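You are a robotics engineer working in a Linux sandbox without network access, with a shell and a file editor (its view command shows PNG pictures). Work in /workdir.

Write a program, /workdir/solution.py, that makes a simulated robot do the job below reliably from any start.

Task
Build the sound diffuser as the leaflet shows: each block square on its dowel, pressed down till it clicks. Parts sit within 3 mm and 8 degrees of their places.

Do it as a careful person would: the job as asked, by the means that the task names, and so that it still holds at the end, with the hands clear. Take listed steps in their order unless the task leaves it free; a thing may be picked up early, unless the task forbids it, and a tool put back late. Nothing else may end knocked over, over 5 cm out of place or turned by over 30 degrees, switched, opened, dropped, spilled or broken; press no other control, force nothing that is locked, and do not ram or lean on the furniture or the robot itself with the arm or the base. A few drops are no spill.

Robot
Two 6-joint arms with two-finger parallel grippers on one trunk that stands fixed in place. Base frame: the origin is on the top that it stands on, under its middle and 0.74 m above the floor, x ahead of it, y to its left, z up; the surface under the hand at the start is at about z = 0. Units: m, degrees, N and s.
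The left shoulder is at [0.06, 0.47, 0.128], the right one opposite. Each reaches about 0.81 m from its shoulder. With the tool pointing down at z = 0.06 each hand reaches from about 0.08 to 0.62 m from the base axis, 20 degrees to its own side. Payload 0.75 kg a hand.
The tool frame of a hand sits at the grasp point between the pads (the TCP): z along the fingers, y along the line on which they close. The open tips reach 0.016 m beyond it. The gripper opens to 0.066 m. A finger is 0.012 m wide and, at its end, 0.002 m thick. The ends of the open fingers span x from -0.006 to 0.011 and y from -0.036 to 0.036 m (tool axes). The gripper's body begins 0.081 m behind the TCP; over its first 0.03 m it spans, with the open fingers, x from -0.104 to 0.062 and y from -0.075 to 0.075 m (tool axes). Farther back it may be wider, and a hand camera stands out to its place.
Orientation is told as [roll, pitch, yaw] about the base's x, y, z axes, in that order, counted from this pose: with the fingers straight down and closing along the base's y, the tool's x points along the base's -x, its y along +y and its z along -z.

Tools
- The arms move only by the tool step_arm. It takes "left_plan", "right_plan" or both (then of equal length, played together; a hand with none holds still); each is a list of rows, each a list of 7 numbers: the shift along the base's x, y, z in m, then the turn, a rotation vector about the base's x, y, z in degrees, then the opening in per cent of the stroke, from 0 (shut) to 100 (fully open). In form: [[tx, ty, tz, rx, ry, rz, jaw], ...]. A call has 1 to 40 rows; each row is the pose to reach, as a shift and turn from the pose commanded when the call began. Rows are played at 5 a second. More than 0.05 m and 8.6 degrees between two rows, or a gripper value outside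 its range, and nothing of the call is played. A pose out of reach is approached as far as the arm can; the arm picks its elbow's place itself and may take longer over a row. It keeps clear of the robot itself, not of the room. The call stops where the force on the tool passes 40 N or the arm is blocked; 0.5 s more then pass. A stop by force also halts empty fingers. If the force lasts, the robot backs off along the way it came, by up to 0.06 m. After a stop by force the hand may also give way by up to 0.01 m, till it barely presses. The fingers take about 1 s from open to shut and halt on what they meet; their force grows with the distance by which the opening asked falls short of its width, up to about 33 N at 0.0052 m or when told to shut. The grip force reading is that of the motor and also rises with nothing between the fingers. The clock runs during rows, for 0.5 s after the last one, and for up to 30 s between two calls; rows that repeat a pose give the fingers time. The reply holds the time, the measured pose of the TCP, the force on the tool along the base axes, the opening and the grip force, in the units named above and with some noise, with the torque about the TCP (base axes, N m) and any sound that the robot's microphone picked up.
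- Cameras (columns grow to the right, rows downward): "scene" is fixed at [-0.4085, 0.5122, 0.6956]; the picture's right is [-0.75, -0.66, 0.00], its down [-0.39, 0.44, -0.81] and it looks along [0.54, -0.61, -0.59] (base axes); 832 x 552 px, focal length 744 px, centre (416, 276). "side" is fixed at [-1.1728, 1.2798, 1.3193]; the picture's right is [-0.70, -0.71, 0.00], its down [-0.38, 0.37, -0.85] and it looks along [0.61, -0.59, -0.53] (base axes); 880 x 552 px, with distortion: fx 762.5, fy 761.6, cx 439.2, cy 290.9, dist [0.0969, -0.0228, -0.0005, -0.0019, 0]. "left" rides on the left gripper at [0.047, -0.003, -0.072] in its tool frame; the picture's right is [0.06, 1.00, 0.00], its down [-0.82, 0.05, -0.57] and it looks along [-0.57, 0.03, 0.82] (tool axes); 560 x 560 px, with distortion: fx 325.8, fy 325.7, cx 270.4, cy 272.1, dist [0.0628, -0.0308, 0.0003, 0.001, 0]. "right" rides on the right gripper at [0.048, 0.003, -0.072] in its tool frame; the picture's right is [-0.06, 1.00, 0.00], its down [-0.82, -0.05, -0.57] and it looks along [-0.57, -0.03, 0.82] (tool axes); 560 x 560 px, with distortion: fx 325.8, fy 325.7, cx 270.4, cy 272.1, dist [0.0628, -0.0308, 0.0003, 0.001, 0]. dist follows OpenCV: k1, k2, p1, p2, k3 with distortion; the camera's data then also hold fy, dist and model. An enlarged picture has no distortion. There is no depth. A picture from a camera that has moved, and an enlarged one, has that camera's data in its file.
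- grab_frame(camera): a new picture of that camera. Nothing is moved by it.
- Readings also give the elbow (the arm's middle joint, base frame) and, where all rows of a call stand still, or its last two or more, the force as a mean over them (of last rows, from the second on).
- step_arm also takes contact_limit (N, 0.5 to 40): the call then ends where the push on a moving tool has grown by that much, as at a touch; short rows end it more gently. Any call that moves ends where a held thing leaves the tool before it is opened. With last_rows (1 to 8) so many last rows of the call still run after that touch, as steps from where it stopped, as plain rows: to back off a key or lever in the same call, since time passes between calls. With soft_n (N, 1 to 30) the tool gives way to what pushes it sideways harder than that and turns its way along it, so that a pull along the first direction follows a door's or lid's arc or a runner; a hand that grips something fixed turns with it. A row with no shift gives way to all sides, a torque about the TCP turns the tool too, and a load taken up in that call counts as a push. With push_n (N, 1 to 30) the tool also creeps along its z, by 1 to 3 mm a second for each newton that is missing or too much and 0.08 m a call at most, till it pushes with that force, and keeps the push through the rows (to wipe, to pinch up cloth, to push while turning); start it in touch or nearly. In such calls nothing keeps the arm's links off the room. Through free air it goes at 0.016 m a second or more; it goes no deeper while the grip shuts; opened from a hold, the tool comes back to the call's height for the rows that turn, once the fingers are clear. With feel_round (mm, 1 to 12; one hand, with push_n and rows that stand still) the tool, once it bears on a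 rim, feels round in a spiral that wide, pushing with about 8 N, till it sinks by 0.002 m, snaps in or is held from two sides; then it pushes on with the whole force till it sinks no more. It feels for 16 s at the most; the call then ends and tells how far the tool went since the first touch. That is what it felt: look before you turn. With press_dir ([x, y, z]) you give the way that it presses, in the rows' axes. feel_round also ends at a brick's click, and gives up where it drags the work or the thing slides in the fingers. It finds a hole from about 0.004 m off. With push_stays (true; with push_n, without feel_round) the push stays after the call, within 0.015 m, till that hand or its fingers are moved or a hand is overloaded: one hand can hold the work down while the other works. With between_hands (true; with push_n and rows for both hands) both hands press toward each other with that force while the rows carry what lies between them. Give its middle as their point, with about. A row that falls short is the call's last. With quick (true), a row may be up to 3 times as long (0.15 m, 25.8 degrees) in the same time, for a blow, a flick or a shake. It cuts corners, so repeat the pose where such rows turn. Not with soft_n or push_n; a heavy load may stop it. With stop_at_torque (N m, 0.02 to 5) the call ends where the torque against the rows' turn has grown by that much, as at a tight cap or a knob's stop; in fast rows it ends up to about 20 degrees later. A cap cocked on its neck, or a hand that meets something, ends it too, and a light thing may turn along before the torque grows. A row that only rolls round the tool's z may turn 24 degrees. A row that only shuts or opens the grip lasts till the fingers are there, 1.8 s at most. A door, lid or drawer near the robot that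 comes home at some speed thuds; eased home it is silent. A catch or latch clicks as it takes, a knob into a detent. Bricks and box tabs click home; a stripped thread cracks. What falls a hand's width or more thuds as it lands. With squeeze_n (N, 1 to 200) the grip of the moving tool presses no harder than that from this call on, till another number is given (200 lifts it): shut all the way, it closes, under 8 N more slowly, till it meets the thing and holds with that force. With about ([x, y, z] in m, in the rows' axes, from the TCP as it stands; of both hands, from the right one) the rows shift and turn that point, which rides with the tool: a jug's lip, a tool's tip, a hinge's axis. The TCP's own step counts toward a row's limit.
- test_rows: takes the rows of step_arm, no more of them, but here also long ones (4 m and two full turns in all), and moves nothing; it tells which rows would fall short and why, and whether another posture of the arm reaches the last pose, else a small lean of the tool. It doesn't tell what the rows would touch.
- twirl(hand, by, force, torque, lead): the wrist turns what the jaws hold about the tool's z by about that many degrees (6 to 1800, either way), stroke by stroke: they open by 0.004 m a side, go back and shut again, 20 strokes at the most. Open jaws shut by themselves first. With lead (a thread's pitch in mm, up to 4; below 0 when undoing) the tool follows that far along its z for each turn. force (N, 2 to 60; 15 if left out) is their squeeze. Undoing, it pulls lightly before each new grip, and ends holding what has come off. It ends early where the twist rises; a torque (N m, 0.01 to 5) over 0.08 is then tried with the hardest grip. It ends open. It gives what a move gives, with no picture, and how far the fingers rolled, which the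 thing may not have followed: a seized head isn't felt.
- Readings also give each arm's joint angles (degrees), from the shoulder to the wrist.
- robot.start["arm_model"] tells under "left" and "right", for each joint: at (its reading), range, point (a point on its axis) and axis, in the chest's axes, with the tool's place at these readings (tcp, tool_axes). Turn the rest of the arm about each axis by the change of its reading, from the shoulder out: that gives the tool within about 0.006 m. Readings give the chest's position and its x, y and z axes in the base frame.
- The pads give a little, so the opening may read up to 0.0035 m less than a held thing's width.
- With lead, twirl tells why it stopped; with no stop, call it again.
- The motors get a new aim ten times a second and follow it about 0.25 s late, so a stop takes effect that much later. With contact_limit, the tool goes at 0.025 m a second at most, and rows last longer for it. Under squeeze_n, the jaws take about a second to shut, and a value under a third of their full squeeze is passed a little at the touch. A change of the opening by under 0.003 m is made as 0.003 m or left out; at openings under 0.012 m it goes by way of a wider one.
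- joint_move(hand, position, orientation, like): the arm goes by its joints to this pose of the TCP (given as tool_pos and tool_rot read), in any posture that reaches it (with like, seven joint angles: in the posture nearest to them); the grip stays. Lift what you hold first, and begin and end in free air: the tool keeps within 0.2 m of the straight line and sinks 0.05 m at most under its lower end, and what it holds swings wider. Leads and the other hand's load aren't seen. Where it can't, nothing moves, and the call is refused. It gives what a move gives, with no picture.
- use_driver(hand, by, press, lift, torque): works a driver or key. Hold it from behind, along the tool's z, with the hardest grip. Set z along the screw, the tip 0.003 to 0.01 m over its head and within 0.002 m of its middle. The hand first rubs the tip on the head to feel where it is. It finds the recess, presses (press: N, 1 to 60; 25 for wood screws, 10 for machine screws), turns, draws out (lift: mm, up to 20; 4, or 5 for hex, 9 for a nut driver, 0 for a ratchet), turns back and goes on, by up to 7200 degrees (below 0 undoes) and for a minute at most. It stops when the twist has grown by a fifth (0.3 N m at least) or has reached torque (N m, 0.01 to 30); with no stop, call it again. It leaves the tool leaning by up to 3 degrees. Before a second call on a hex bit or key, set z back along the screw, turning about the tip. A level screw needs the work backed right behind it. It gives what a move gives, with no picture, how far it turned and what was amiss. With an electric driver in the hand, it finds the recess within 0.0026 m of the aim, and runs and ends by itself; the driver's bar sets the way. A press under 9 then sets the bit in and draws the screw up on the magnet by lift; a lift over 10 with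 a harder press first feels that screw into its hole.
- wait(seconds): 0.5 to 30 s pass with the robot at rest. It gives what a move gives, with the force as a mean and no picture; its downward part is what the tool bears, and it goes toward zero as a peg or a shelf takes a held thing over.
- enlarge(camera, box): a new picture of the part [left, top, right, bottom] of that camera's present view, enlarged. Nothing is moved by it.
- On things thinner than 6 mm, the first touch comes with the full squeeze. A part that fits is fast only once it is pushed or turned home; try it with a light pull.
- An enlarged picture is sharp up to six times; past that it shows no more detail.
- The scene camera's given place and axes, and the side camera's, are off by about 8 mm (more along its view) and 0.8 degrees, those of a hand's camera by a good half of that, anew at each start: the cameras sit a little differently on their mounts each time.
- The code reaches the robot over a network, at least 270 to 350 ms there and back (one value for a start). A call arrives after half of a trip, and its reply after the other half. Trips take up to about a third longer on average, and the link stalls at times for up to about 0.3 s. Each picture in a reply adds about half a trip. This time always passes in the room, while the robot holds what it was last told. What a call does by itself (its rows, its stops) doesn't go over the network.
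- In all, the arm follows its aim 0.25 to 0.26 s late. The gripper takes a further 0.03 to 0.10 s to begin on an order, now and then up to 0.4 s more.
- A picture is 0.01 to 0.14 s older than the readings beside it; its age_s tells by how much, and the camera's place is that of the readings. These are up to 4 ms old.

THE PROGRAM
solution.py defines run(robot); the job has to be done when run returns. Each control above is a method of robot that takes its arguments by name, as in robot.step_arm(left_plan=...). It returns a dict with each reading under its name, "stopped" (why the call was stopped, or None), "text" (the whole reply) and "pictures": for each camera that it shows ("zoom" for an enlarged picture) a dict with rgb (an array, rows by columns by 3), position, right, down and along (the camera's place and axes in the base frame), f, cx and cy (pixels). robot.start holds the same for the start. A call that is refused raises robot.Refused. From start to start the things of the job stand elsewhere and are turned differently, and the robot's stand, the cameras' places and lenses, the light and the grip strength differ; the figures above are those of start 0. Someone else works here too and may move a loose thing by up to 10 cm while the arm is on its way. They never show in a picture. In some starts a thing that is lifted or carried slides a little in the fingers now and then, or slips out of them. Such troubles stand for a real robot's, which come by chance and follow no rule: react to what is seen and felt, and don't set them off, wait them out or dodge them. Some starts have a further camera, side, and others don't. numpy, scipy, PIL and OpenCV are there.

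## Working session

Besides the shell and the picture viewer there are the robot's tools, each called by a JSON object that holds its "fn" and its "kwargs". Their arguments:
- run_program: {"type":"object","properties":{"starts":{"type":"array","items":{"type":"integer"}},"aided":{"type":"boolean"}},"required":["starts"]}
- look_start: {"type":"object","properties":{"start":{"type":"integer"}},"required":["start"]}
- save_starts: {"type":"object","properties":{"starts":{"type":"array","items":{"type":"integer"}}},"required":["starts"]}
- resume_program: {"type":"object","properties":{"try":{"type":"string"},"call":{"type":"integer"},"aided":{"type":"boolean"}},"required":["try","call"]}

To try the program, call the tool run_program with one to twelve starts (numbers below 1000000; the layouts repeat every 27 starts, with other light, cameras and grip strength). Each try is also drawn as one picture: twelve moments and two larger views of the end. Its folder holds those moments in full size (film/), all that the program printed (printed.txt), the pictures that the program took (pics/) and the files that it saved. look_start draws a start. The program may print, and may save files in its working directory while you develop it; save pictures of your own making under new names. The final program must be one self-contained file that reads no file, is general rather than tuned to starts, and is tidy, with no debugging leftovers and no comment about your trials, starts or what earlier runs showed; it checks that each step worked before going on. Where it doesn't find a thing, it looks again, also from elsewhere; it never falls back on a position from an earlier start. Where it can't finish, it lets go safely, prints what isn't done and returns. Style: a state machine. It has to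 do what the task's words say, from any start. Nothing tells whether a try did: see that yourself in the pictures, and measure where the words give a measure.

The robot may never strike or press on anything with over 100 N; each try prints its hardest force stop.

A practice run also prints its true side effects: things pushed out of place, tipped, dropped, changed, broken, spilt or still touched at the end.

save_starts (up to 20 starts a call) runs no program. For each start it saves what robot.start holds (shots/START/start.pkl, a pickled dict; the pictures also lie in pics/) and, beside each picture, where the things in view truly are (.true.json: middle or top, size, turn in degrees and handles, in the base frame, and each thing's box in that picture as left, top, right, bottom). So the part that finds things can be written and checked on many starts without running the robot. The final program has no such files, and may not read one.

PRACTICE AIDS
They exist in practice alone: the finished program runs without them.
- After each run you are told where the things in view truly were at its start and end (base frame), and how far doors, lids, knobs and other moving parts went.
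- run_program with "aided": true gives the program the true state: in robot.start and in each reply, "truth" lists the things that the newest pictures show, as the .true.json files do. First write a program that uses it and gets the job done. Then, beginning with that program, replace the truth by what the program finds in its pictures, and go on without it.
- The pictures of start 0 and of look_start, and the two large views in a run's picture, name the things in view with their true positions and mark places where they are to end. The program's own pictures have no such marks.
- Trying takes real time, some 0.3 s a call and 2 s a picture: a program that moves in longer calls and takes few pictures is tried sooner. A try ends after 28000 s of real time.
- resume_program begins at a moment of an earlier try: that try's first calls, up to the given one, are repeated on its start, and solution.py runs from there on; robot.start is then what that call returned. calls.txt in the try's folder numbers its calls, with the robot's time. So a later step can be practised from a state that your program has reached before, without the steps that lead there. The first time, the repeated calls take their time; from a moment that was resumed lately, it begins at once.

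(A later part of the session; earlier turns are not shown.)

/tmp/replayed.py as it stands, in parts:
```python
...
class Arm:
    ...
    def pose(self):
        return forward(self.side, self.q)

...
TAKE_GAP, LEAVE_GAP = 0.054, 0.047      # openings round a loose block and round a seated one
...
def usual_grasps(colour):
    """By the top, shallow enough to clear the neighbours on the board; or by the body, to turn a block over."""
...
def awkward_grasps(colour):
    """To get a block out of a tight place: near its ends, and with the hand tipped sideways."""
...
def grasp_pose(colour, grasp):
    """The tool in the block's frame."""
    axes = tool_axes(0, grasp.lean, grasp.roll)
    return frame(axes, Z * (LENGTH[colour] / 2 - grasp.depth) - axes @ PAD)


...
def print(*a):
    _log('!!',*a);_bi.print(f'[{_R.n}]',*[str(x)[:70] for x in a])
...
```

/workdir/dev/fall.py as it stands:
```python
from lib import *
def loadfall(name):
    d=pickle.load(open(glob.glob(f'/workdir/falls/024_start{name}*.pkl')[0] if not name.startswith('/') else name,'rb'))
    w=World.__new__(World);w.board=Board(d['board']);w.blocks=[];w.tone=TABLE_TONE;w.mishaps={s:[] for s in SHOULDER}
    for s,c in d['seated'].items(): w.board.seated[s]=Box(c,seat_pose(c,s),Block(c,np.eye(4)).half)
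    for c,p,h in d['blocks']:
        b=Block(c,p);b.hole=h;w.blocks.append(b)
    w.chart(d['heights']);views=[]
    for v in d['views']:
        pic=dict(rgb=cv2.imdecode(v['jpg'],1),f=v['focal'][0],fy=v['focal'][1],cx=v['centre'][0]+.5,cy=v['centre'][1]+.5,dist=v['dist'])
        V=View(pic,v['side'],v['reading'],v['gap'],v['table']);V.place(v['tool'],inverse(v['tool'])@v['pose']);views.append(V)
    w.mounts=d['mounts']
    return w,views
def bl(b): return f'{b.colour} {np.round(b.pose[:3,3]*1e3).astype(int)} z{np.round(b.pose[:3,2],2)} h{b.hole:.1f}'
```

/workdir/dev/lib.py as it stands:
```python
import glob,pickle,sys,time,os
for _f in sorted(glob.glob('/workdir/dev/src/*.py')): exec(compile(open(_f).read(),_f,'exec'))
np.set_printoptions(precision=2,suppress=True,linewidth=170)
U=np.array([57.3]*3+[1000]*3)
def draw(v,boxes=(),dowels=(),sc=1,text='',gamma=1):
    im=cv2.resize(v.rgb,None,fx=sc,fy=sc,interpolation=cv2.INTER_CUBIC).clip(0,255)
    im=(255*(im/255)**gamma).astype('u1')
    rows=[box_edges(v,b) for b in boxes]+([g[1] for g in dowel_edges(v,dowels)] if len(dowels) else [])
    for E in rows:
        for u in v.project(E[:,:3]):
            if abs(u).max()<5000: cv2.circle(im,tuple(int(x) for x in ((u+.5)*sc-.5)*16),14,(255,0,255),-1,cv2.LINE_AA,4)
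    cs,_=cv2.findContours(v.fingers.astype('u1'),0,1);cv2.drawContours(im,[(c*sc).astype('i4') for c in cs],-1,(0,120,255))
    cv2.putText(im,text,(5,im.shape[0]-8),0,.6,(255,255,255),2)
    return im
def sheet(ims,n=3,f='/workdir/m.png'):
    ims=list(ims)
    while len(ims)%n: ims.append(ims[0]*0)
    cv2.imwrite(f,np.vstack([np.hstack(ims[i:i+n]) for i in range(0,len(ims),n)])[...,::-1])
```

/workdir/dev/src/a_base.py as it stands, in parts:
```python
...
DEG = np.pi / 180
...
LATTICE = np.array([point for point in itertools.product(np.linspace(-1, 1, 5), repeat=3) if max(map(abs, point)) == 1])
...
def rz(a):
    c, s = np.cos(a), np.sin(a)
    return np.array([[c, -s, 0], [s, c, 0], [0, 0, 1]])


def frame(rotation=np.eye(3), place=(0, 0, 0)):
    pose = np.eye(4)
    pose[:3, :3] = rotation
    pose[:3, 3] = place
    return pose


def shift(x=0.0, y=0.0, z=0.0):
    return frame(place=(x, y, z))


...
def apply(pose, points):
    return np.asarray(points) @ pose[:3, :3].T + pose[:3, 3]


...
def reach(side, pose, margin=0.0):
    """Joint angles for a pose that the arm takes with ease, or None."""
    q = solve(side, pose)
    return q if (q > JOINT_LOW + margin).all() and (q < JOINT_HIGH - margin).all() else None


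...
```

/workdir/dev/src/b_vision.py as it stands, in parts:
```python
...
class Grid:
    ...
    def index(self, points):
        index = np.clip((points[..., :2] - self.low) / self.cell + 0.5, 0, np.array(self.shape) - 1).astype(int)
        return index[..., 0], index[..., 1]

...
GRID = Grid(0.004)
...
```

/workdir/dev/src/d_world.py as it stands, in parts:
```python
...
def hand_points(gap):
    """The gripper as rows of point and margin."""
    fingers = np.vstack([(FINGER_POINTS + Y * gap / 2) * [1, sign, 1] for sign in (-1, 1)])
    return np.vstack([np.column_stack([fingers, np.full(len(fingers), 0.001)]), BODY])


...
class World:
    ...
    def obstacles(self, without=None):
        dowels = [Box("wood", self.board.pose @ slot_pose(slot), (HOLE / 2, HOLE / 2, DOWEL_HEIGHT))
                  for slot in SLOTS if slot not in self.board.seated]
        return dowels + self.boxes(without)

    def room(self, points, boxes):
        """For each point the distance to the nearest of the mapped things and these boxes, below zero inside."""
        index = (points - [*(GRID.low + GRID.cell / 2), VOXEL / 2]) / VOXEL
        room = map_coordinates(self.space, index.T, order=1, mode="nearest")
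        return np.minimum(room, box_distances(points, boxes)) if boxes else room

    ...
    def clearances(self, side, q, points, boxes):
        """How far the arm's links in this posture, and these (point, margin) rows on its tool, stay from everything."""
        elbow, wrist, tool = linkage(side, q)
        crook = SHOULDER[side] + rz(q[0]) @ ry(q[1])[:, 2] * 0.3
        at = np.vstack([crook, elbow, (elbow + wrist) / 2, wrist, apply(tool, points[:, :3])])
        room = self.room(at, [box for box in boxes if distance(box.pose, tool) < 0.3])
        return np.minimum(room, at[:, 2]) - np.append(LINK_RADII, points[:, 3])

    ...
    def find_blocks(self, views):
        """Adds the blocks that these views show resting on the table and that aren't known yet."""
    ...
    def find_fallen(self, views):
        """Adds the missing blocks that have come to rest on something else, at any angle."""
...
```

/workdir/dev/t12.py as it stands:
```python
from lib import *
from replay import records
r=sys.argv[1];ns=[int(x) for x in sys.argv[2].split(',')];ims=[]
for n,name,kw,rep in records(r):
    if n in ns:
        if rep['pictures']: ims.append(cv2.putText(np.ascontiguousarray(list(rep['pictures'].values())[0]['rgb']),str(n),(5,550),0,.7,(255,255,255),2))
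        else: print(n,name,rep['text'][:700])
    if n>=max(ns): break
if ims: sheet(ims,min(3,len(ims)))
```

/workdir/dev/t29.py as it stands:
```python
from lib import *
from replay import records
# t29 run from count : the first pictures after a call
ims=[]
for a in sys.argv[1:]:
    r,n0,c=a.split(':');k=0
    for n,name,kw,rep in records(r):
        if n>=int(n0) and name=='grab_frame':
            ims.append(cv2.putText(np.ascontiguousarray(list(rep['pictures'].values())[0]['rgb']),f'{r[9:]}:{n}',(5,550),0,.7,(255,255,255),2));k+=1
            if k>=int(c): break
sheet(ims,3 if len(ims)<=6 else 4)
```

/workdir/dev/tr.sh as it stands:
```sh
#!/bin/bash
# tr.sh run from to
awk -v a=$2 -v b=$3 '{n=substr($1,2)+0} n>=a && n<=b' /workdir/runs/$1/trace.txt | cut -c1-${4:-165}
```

View /workdir/m.png

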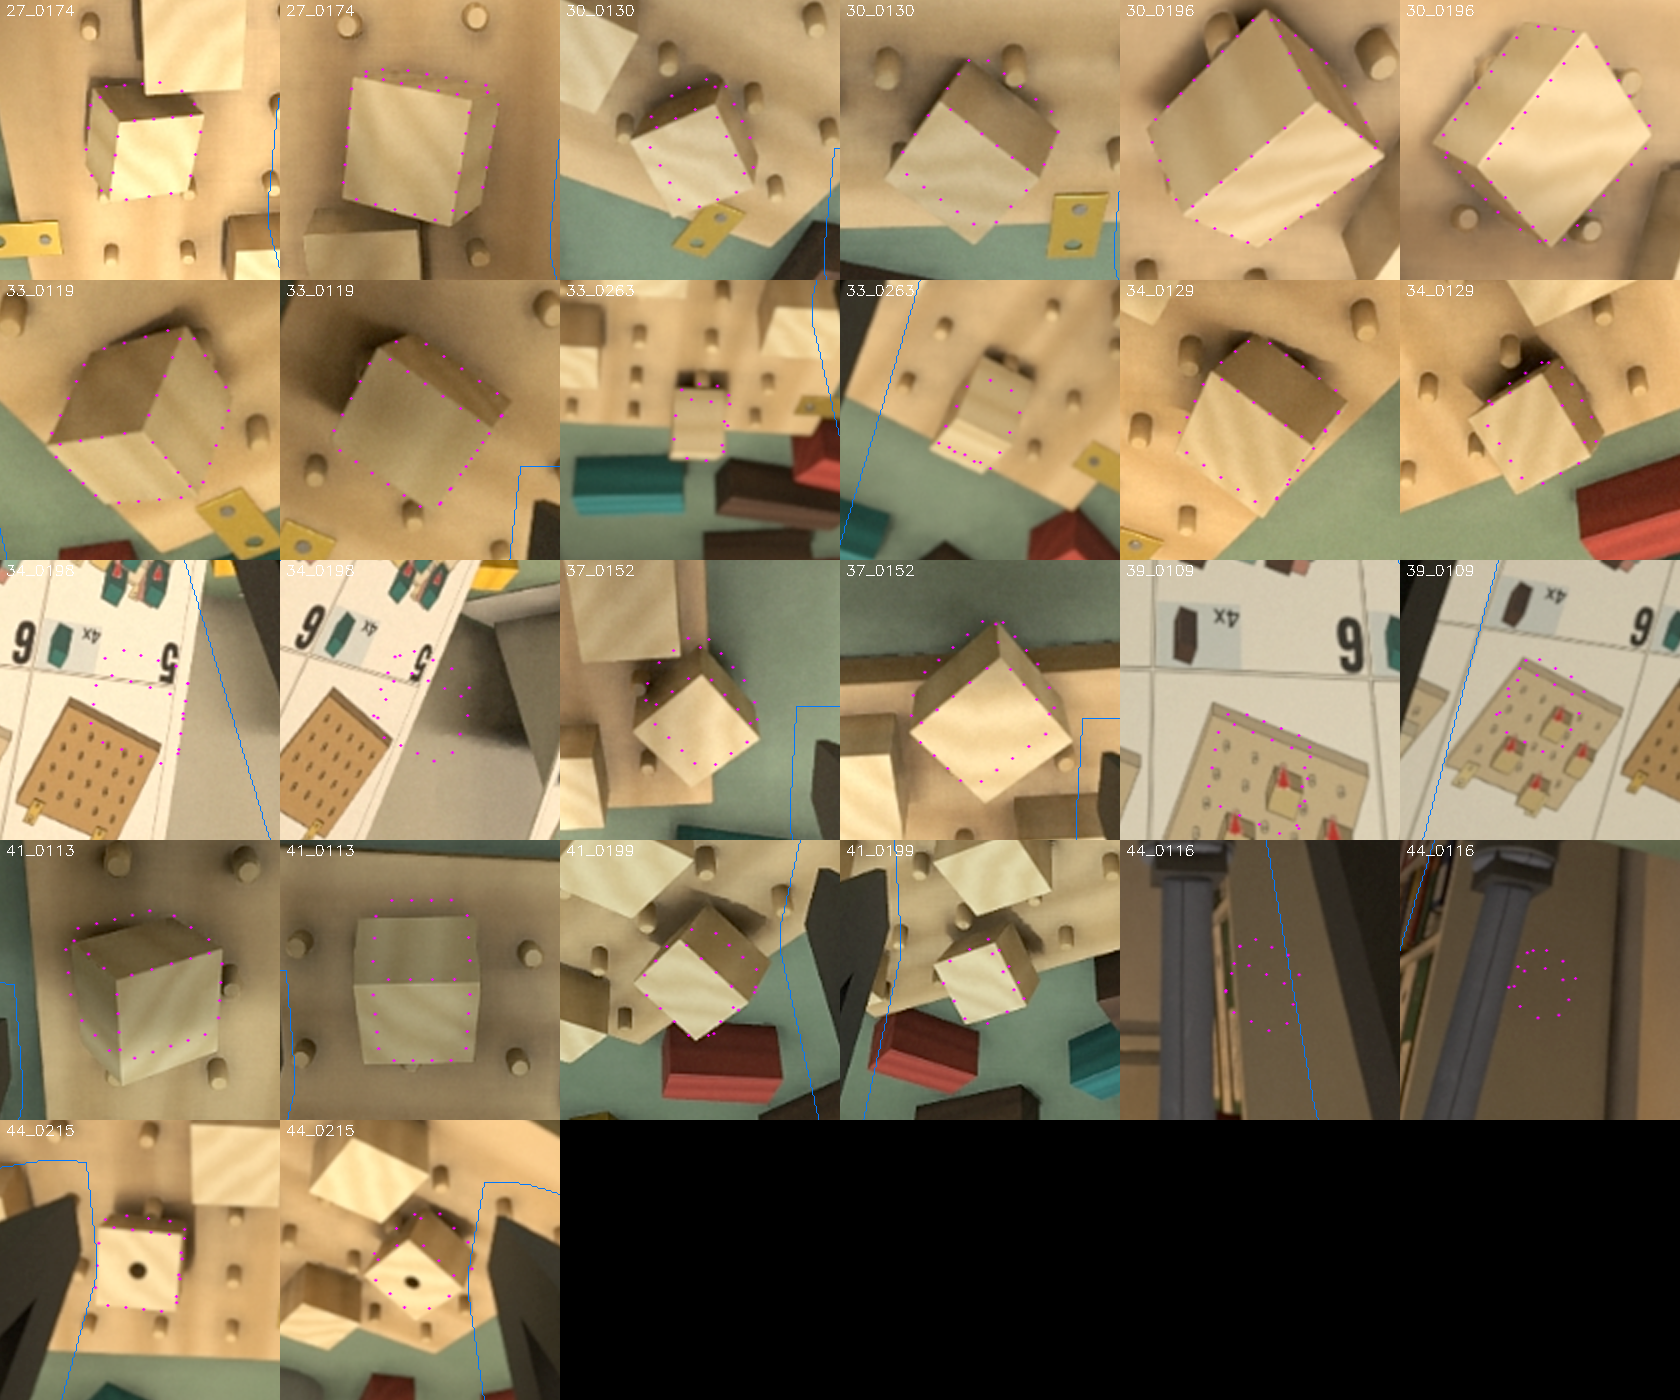

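```bash
cd /workdir/dev; ./tr.sh 024_start39 625 800 | grep -v "board fits\| search " | head -30; ./tr.sh 024_start36 843 975 | cut -c1-150 | head -40;  python3 t29.py 024_start39:634:2 024_start39:694:1 024_start39:702:3 024_start40:876:3 024_start36:850:1 024_start36:862:1 024_start36:882:1
```

```text
[625 1304] DROP 10 red (3, 1) [ 21.5 -79.9 101.9]
[627 1307] !! line_up: dev drop
[669 1389] SEARCHED missing ['red'] new [] gone []
[669 1389] MOVE red [ 219 -397   18] z[-0.84 -0.55  0.  ] yaw-147 h0.6 right lean-90 r0 d58 0.26 5.82 None [ 228. -164.   19.] cpu126
[672 1408]  seen fits2 sup0.96 n64 [-0.   0.4 -0.7  1.3 -0.4  0. ] 2.7
[672 1408] MOVE red [ 220 -397   18] z[-0.84 -0.54  0.01] yaw-148 h2.7 right lean-90 r0 d58 0.26 5.82 None [ 228. -164.   19.] cpu133
[675 1422]  seen fits2 sup1.00 n47 [ 0.  -0.1  0.4 -0.   1.5  1.6] 2.0
[677 1426]    settle 0 0.83
[679 1430]    < step_arm [] stopped in row 5 (right hand): the held thing left the tool; the commanded pose is now the measured one
[679 1430] !! take: stopped in row 5 (right hand): the held thing left the tool; the commanded pose is now the measured one
[692 1460] SEARCHED missing [] new ['red [ 220 -396   18] z[-0.85 -0.53  0.  ] yaw-148 h0.6', 'red [253 150  43] z[ 0.1  -0.96  0.27] yaw-84 h0.5'] gone []
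[692 1460] MOVE red [253 150  43] z[ 0.1  -0.96  0.27] yaw-84 h0.5 right lean-48 r0 d27 0.04 2.79 None [144. 120.  35.] cpu138
[695 1472] !! peek: the red block isn't where it was
[737 1550] SEARCHED missing ['red'] new [] gone ['red [253 150  43] z[ 0.1  -0.96  0.27] yaw-84 h1.0']
[737 1550] MOVE red [ 220 -396   18] z[-0.85 -0.53  0.  ] yaw-148 h0.6 right lean-90 r0 d58 0.26 5.83 None [ 200. -200.   19.] cpu154
[740 1570]  seen fits2 sup0.94 n63 [-0.1  0.3  0.   0.8  0.8  0.6] 2.5
[740 1570] MOVE red [ 220 -396   18] z[-0.84 -0.53  0.01] yaw-148 h2.5 right lean-90 r0 d58 0.26 5.82 None [ 200. -200.   19.] cpu161
[743 1584]  seen fits2 sup1.00 n47 [ 0.1 -0.3  0.1  0.3  1.1  1. ] 2.0
[746 1590]    settle 1 0.2
[749 1593]  hold fits2 sup1.00 n81 [ 0.4  0.2 -0.6 -0.1  0.5  0.3]
[751 1600]  hold fits1 sup1.00 n82 [-0.6 -0.1  0.  -0.   0.1 -0.1]
[755 1608] MOVE red [ 200 -199   19] z[-0.5   0.87  0.  ] yaw120 h2.0 right lean48 r0 d27 0.06 2.74 None [ 228. -136.   35.] cpu163
[759 1619]  seen fits2 sup1.00 n55 [ 0.2 -0.   0.3 -2.2  0.6 -0.7] 2.3
[761 1623]    settle 0 0.61
[764 1627]  hold fits2 sup0.99 n88 [ 0.2  0.5  0.1  0.3  0.8 -0.1]
[767 1635]  hold fits1 sup1.00 n89 [ 0.1 -0.3 -0.1 -0.   0.   0. ]
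[771 1643] MOVE red [ 228 -137   35] z[0. 0. 1.] yaw-60 h2.3 right lean18 r0 d16 0.13 0.28 (1, 2) [372.1  62.2  63. ] cpu163
[774 1648]  seen fits2 sup1.00 n51 [-0.1  0.  -0.1 -0.2  0.5  0.4] 4.2
[777 1654]    settle 1 0.88
[780 1658]  hold fits2 sup0.91 n80 [-0.3 -0.1 -0.1 -1.1  0.9 -0.2]
[843 1794] DROP 13 teal (2, 2) [ 18.8 -37.4 159.1]
[845 1796] !! line_up: dev drop
[850 1803]  search right 0.76/220 [323.1   8.6  28. ] -90.41
[850 1803]  board fits7 sup0.76 n219 [-0. -0.  0.  0. -0. -0.]
[858 1818] SEARCHED missing [] new ['teal [332 -15 115] z[0.83 0.52 0.2 ] yaw32 h1.1'] gone []
[858 1818] MOVE teal [332 -15 115] z[0.83 0.52 0.2 ] yaw32 h1.1 right lean78 r0 d34 0.13 0.12 None [144. -12.  19.] cpu149
[861 1828]  seen fits2 sup1.00 n60 [ 0.1  0.3  0.1 -1.3 -0.   0.9] 1.1
[866 1837]    settle 3 19.87
[866 1837] !! take: something is in the fingers' way
[871 1845]  search right 0.72/189 [323.    8.1  27.6] -90.46
[871 1845]  board fits7 sup0.73 n192 [ 0.  -0.  -0.   0.   0.  -0.1]
[880 1868] SEARCHED missing [] new ['teal [350 -31 106] z[ 0.9   0.38 -0.2 ] yaw23 h1.1'] gone ['teal [330 -15 116] z[0.83 0.52 0.2 ] yaw32 h1.1']
[880 1868] MOVE teal [350 -31 106] z[ 0.9   0.38 -0.2 ] yaw23 h1.1 right lean-135 r0 d78 0.41 0.36 None [ 304. -180.   19.] cpu155
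[883 1880]  seen fits2 sup1.00 n60 [ -11.   -61.6 -168.5    0.1   -1.2    0.8] 0.2
[883 1880] MOVE teal [350 -32 107] z[-0.9  -0.38  0.19] yaw-157 h0.2 right lean-75 r0 d12 0.39 0.26 None [ 256. -180.   19.] cpu158
[885 1889]  seen fits2 sup0.97 n63 [ 11.   61.7 168.5  -0.2   1.4  -0.4] 1.0
[885 1889] MOVE teal [350 -30 107] z[ 0.9   0.38 -0.2 ] yaw23 h1.0 right lean-135 r0 d78 0.4 0.36 None [ 304. -180.   19.] cpu161
[888 1900]  seen fits2 sup1.00 n60 [ -10.9  -61.8 -168.4    0.3   -1.     0.3] 0.2
[888 1900] MOVE teal [350 -31 107] z[-0.9  -0.39  0.19] yaw-157 h0.2 right lean-45 r0 d12 0.39 0.31 None [ 256. -180.   45.] cpu163
[890 1909]  seen fits2 sup0.98 n63 [ 10.8  61.8 168.4   0.1   1.2  -0.5] 1.0
[890 1909] MOVE teal [350 -30 107] z[ 0.9   0.38 -0.2 ] yaw23 h1.0 right lean-135 r0 d78 0.41 0.36 None [ 304. -180.   19.] cpu166
[893 1920]  seen fits2 sup0.97 n57 [ -10.9  -61.8 -168.4   -0.5   -1.7    0.4] 0.2
[893 1920] MOVE teal [349 -32 107] z[-0.9  -0.38  0.19] yaw-157 h0.2 right lean-75 r0 d12 0.39 0.26 None [ 256. -180.   19.] cpu168
[895 1929]  seen fits2 sup0.97 n62 [ 11.   61.8 168.5   0.3   1.6   0.1] 1.0
[895 1929] MOVE teal [350 -30 107] z[ 0.9   0.38 -0.2 ] yaw23 h1.0 right lean-135 r0 d78 0.4 0.36 None [ 304. -180.   19.] cpu171
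[898 1940]  seen fits2 sup1.00 n60 [ -11.   -61.9 -168.5   -0.2   -1.9    0.1] 0.2
[898 1940] MOVE teal [350 -32 107] z[-0.9  -0.38  0.19] yaw-157 h0.2 right lean-75 r0 d12 0.37 0.26 None [ 256. -180.   19.] cpu173
[900 1949]  seen fits2 sup0.97 n62 [ 11.   61.9 168.5   0.2   2.   -0.5] 1.0
[900 1949] MOVE teal [350 -30 107] z[ 0.9   0.38 -0.2 ] yaw23 h1.0 right lean-135 r0 d78 0.41 0.36 None [ 304. -180.   19.] cpu176
[903 1960]  seen fits2 sup1.00 n60 [ -11.   -61.9 -168.5    0.2   -2.1    0.4] 0.3
[903 1960] MOVE teal [350 -32 107] z[-0.9  -0.38  0.19] yaw-157 h0.3 right lean-75 r0 d12 0.37 0.26 None [ 256. -180.   19.] cpu179
[905 1969]  seen fits2 sup0.98 n63 [ 10.9  61.7 168.4  -0.3   2.   -0.3] 0.9
[905 1969] MOVE teal [350 -30 107] z[ 0.9   0.38 -0.2 ] yaw23 h1.0 right lean-135 r0 d78 0.4 0.36 None [ 304. -180.   19.] cpu182
[908 1980]  seen fits2 sup1.00 n60 [ -10.9  -61.8 -168.4   -0.    -1.8    0.4] 0.3
[908 1980] MOVE teal [350 -32 107] z[-0.9  -0.38  0.19] yaw-157 h0.3 right lean-75 r0 d12 0.38 0.26 None [ 256. -180.   19.] cpu184
[910 1990]  seen fits2 sup0.95 n61 [ 11.   61.6 168.6  -0.2   3.5   0.1] 1.0
[910 1990] MOVE teal [350 -29 107] z[ 0.9   0.38 -0.2 ] yaw23 h1.0 right lean-135 r0 d78 0.39 0.36 None [ 304. -180.   19.] cpu187
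[913 2000]  seen fits2 sup0.97 n57 [ -11.1  -61.4 -168.7    0.2   -3.7    0.3] 0.2
[913 2000] MOVE teal [350 -32 108] z[-0.9  -0.38  0.19] yaw-157 h0.2 right lean-75 r0 d12 0.36 0.26 None [ 256. -180.   19.] cpu189
[915 2009]  seen fits2 sup0.97 n61 [ 11.2  61.7 168.6  -0.1   2.2  -0.3] 1.0
```

View /workdir/m.png

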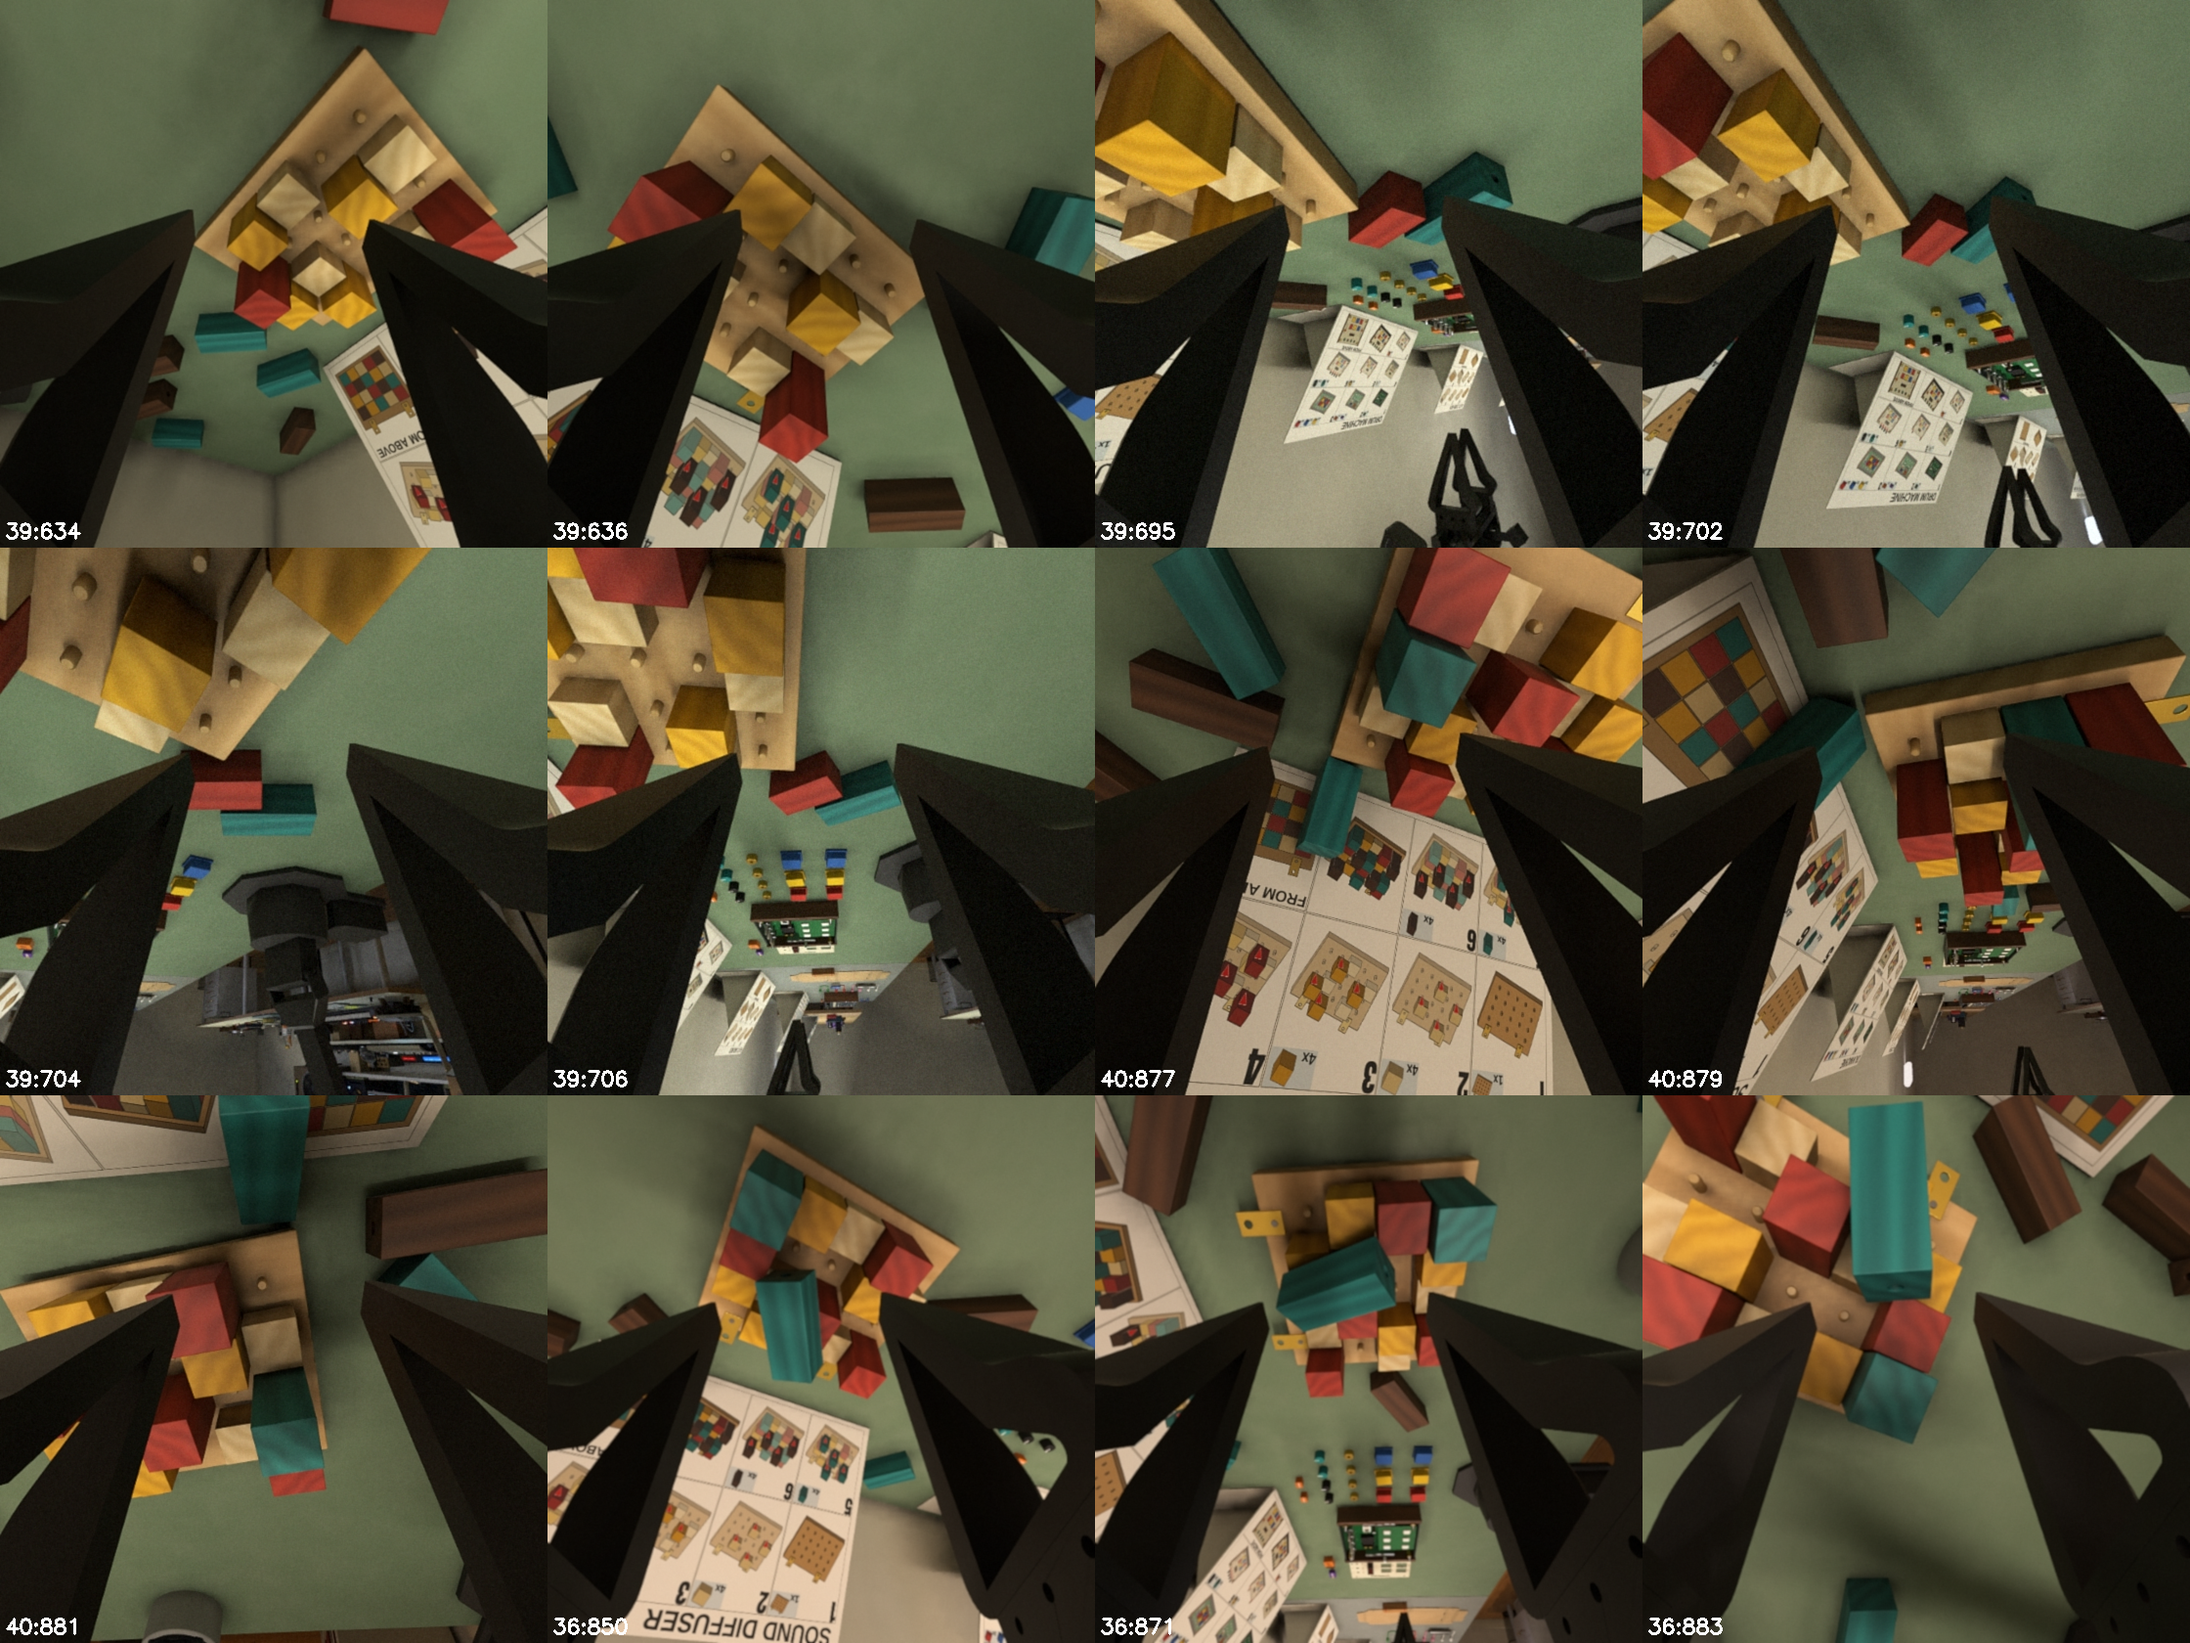

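```bash
cd /workdir/dev; ./tr.sh 024_start43 720 760 | head -20; ./tr.sh 024_start43 160 200 | head -30;  ./tr.sh 024_start33 150 160; cat > t34.py <<'E'
from fall import *
w,views=loadfall('40_0883');w.find_blocks(views);w.find_fallen(views);b=w.blocks[-1];print(bl(b))
print('room of block',w.room(apply(b.pose,LATTICE*b.half),[]).min(), w.room(b.pose[None,:3,3],[]))
boxes=w.obstacles(b);res=[]
for side,g in usual_grasps('teal')+awkward_grasps('teal'):
    for k in range(4):
        tool=b.pose@frame(rz(k*np.pi/2))@grasp_pose('teal',g);q=reach(side,tool)
        if q is not None and tool[2,2]<.05 and abs(tool[2,1])<.72:
            c=w.clearances(side,q,hand_points(TAKE_GAP),boxes);res.append((round(c.min()*1e3,1),c.argmin(),side,round(g.lean/DEG),round(g.roll/DEG),g.depth,k,reach(side,shift(z=.04)@tool) is not None))
for r in sorted(res)[::-1][:10]: print(r)
E
python3 t34.py
```

```text
[720 1503]    settle 3 1.28
[721 1505]    foot [-0.3 -0.6  3.7]
[722 1508]    < step_arm ['heard: snap'] None
[722 1508]    push 18 [0.3, -4.1, 17.5] [-0.6 -0.6 -0.5]
[725 1514] MOVE red [ 192 -404   19] z[ 0.36 -0.93  0.  ] yaw-69 h1.3 right lean45 r-18 d12 1.86 4.21 None [ 144. -160.   35.] cpu123
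[729 1531]  seen fits2 sup1.00 n34 [-0.2  0.   0.3  0.8  2.3  1. ] 2.0
[735 1545]    settle 3 19.73
[735 1545] !! take: something is in the fingers' way
[740 1557]  search right 0.88/225 [195.3  12.5  28.4] -16.7
[740 1557]  board fits7 sup0.88 n225 [ 0.  -0.  -0.  -0.   0.1 -0.1]
[748 1575] SEARCHED missing [] new [] gone []
[748 1575] MOVE red [ 192 -402   20] z[ 0.37 -0.93  0.  ] yaw-69 h2.0 right lean-135 r9 d58 1.09 6.25 None [ 224. -348.   19.] cpu131
[751 1588]  seen fits2 sup0.78 n53 [-0.1 -0.3  0.1  1.3 -0.2 -0.1] 2.4
[753 1592]    settle 0 0.55
[756 1596]  hold fits2 sup1.00 n89 [ 2.3 -0.4 -1.1  0.3 -0.9 -2.3]
[758 1598]  hold fits1 sup1.00 n90 [ 0.1 -0.   0.1  0.  -0.  -0. ]
[160 372]  seen fits2 sup0.98 n40 [0.  0.6 0.  0.2 0.3 1.4] 3.8
[163 378]    settle 1 1.05
[166 382]  hold fits2 sup0.97 n60 [ 0.2  0.3 -0.1  0.7 -0.   0.1]
[168 389]  hold fits1 sup1.00 n62 [-0.3  0.8  0.1  0.   0.1 -0.2]
[172 397] MOVE cream [ 224 -185   15] z[0. 0. 1.] yaw30 h3.8 right lean18 r0 d16 0.3 0.33 (1, 3) [237.3  12.9  43.1] cpu34
[175 402]  seen fits2 sup1.00 n40 [ 0.  -0.1  0.  -0.2  0.   1.2] 4.9
[177 406]    settle 0 0.73
[180 410]  hold fits2 sup0.91 n61 [ 0.1 -0.  -0.2  0.  -0.1 -0.3]
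[182 414]  hold fits1 sup0.93 n63 [-0.  -0.7 -0.1 -0.1  0.   0.2]
[182 414]  board fits7 sup0.60 n89 [ 0.4  0.3  0.1 -0.5  1.1  0.5]
[184 417]  hold fits1 sup0.93 n63 [-0.  -0.1  0.  -0.   0.   0. ]
[184 417]  board fits8 sup0.50 n66 [0. 0. 0. 0. 0. 0.]
[184 417] !! insert: the board isn't where it was
[187 422]  hold fits1 sup0.95 n63 [ 0.   1.2  0.2  0.  -0.  -0.3]
[189 426]  hold fits1 sup0.91 n61 [-0.3 -0.1 -0.2 -0.1  0.   0.3]
[195 436]  search right 0.94/270 [195.2  13.4  27.2] -16.75
[195 436]  board fits7 sup0.94 n271 [-0. -0. -0.  0.  0. -0.]
[151 325]  seen fits2 sup1.00 n46 [-0.2 -0.2  0.4  0.  -0.   0.3] 3.7
[153 330]    settle 0 1.1
[156 333]  hold fits2 sup0.95 n77 [ 0.3 -0.  -0.6 -1.7 -0.3 -0.3]
[158 338]  hold fits1 sup0.93 n76 [-0.3 -0.1  0.7  0.  -0.  -0. ]
[158 338]  board fits8 sup0.40 n31 [0. 0. 0. 0. 0. 0.]
[158 338] !! line_up: the board isn't where it was
teal [ 538 -141   48] z[-0.5  -0.   -0.86] h0.0
room of block 0.007990095 [0.03]
(np.float64(-0.2), np.int64(45), 'right', -120, 0, 0.045, 3, True)
(np.float64(-1.1), np.int64(5), 'right', -105, 9, 0.078, 3, True)
(np.float64(-1.3), np.int64(45), 'right', -132, 0, 0.045, 3, True)
(np.float64(-1.4), np.int64(9), 'right', -135, 9, 0.045, 3, True)
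(np.float64(-1.5), np.int64(45), 'right', -135, 0, 0.045, 3, True)
(np.float64(-1.9), np.int64(83), 'right', -120, 9, 0.045, 3, True)
(np.float64(-2.1), np.int64(45), 'right', -105, 0, 0.078, 3, True)
(np.float64(-2.2), np.int64(7), 'right', 132, 0, 0.045, 1, True)
(np.float64(-2.3), np.int64(11), 'right', -90, 18, 0.078, 3, False)
(np.float64(-2.4), np.int64(7), 'right', 135, 0, 0.045, 1, True)
```

```bash
cd /workdir/dev; cat > t35.py <<'E'
from fall import *
w,views=loadfall('40_0883')
for y in (-.2,-.17,-.14,-.11,-.05):
    p=np.array([[x,y,0] for x in np.arange(.5,.6,.004)]);print(y,np.round(w.heights[GRID.index(p)]*1e3).astype(int))
print(np.round(p[:,0]*1e3).astype(int))
for s in np.arange(0,.03,.005): print(s,w.room(np.array([[.5543-.866*s,-.17,.0385+.5*s]]),[])*1e3)
E
python3 t35.py; python3 t12.py 024_start43 729,731,732 | grep -v "^left\|chest" | cut -c1-250
```

```text
-0.2 [  0   0   0   0   0   0   7  14  21  28  35  42  48  55  62  69  76  83  90  97 104 111 118 125 132]
-0.17 [  0   0   0   0   0   0   7  14  21  28  35  42  48  55  62  69  76  83  90  97 104 111 118 125 132]
-0.14 [  0   0   0   0   0   0   7  14  21  28  35  42  48  55  62  69  76  83  90  97 104 111 118 125 132]
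-0.11 [  0   0   0   0   0   0   7  14  21  28  35  42  48  55  62  69  76  83  90  97 104 111 118 125 132]
-0.05 [  0   0   0   0   0   0   7  14  21  28  35  42  48  55  62  69  76  83  90  97 104 111 118 125 132]
[500 504 508 512 516 520 524 528 532 536 540 544 548 552 556 560 564 568 572 576 580 584 588 592 596]
0.0 [-12.03]
0.005 [-7.49]
0.01 [-3.86]
0.015 [2.]
0.02 [6.52]
0.025 [11.02]
731 step_arm time_s: 1538.7
right_tool_pos: [0.2012, -0.4375, 0.0757]
right_tool_rot: [1.6, 43.7, -34.9]
right_wrist_force: [0.5, 0.6, 1.8]
right_torque: [0.02, 0.06, 0.06]
right_finger_gap: 0.0539
right_grasp_force: 0.0
right_joint angles: [-11.5, -3.2, 0.0, 137.9, 17.5, 86.3, 16.3]
right_elbow: [0.1021, -0.4789, 0.4312]
right hand out of reach, approached as far as the arm can: row 2 (row 2: the arm would meet the robot's body;
732 step_arm time_s: 1540.3
right_tool_pos: [0.1993, -0.4395, 0.0536]
right_tool_rot: [7.5, 42.2, -26.0]
right_wrist_force: [0.1, -0.4, 0.5]
right_torque: [0.04, 0.03, 0.05]
right_finger_gap: 0.0539
right_grasp_force: 0.0
right_joint angles: [-11.7, -0.3, 0.0, 139.8, 17.2, 80.8, 8.1]
right_elbow: [0.117, -0.4819, 0.428]
right hand out of reach, approached as far as the arm can: row 4 (row 4: the arm would meet the robot's body
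```

View /workdir/m.png

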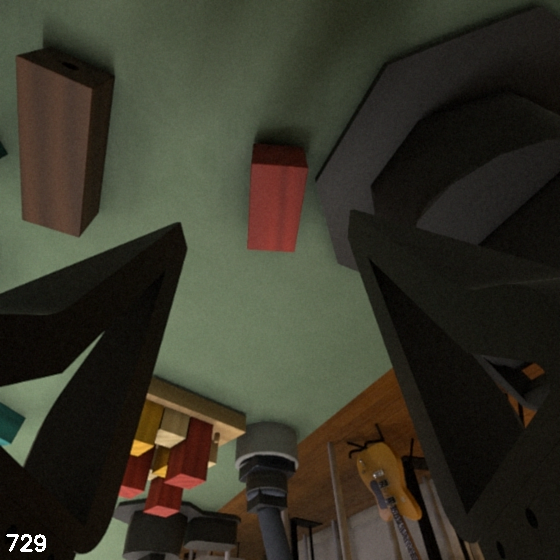

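```bash
cd /workdir; ls dev dev/src; wc -l dev/src/*.py; cat dev/build.sh
```

```text
dev:
a1.py
a2.py
a3.py
a4.py
a5.py
a6.py
a7.py
a8.py
arm0.py
build.sh
bv.py
col.py
e1.py
e2.py
e3.py
e4.py
e5.py
e6.py
e7.py
ed.py
ed1.py
ed2.py
ed3.py
ed4.py
ed5.py
ed6.py
ed7.py
endv.py
fall.py
fv.py
hm.py
kin.py
lib.py
mock.py
nw.py
p1.py
p2.py
p3.py
p4.py
pnp0.pkl
pnp4.pkl
replay.py
show.py
src
src_v1
src_v2
src_v3
st.py
stop.py
sv.py
t1.py
t10.py
t11.py
t12.py
t13.py
t14.py
t15.py
t16.py
t17.py
t18.py
t19.py
t2.py
t20.py
t21.py
t22.py
t23.py
t24.py
t25.py
t26.py
t27.py
t28.py
t29.py
t3.py
t30.py
t31.py
t32.py
t33.py
t34.py
t35.py
t4.py
t5.py
t6.py
t7.py
t8.py
t9.py
tr.sh
trace.py
vis0.py
w.py

dev/src:
a_base.py
b_vision.py
c_arm.py
d_world.py
e_plan.py
f_job.py
  186 dev/src/a_base.py
  357 dev/src/b_vision.py
  199 dev/src/c_arm.py
  273 dev/src/d_world.py
  260 dev/src/e_plan.py
  523 dev/src/f_job.py
 1798 total
#!/bin/bash
# build.sh            -> final solution; build.sh probe.py -> sources plus a dev run()
cd /workdir/dev; cat src/*.py $@ > ../solution.py; python3 -m py_compile ../solution.py && wc -l ../solution.py
```

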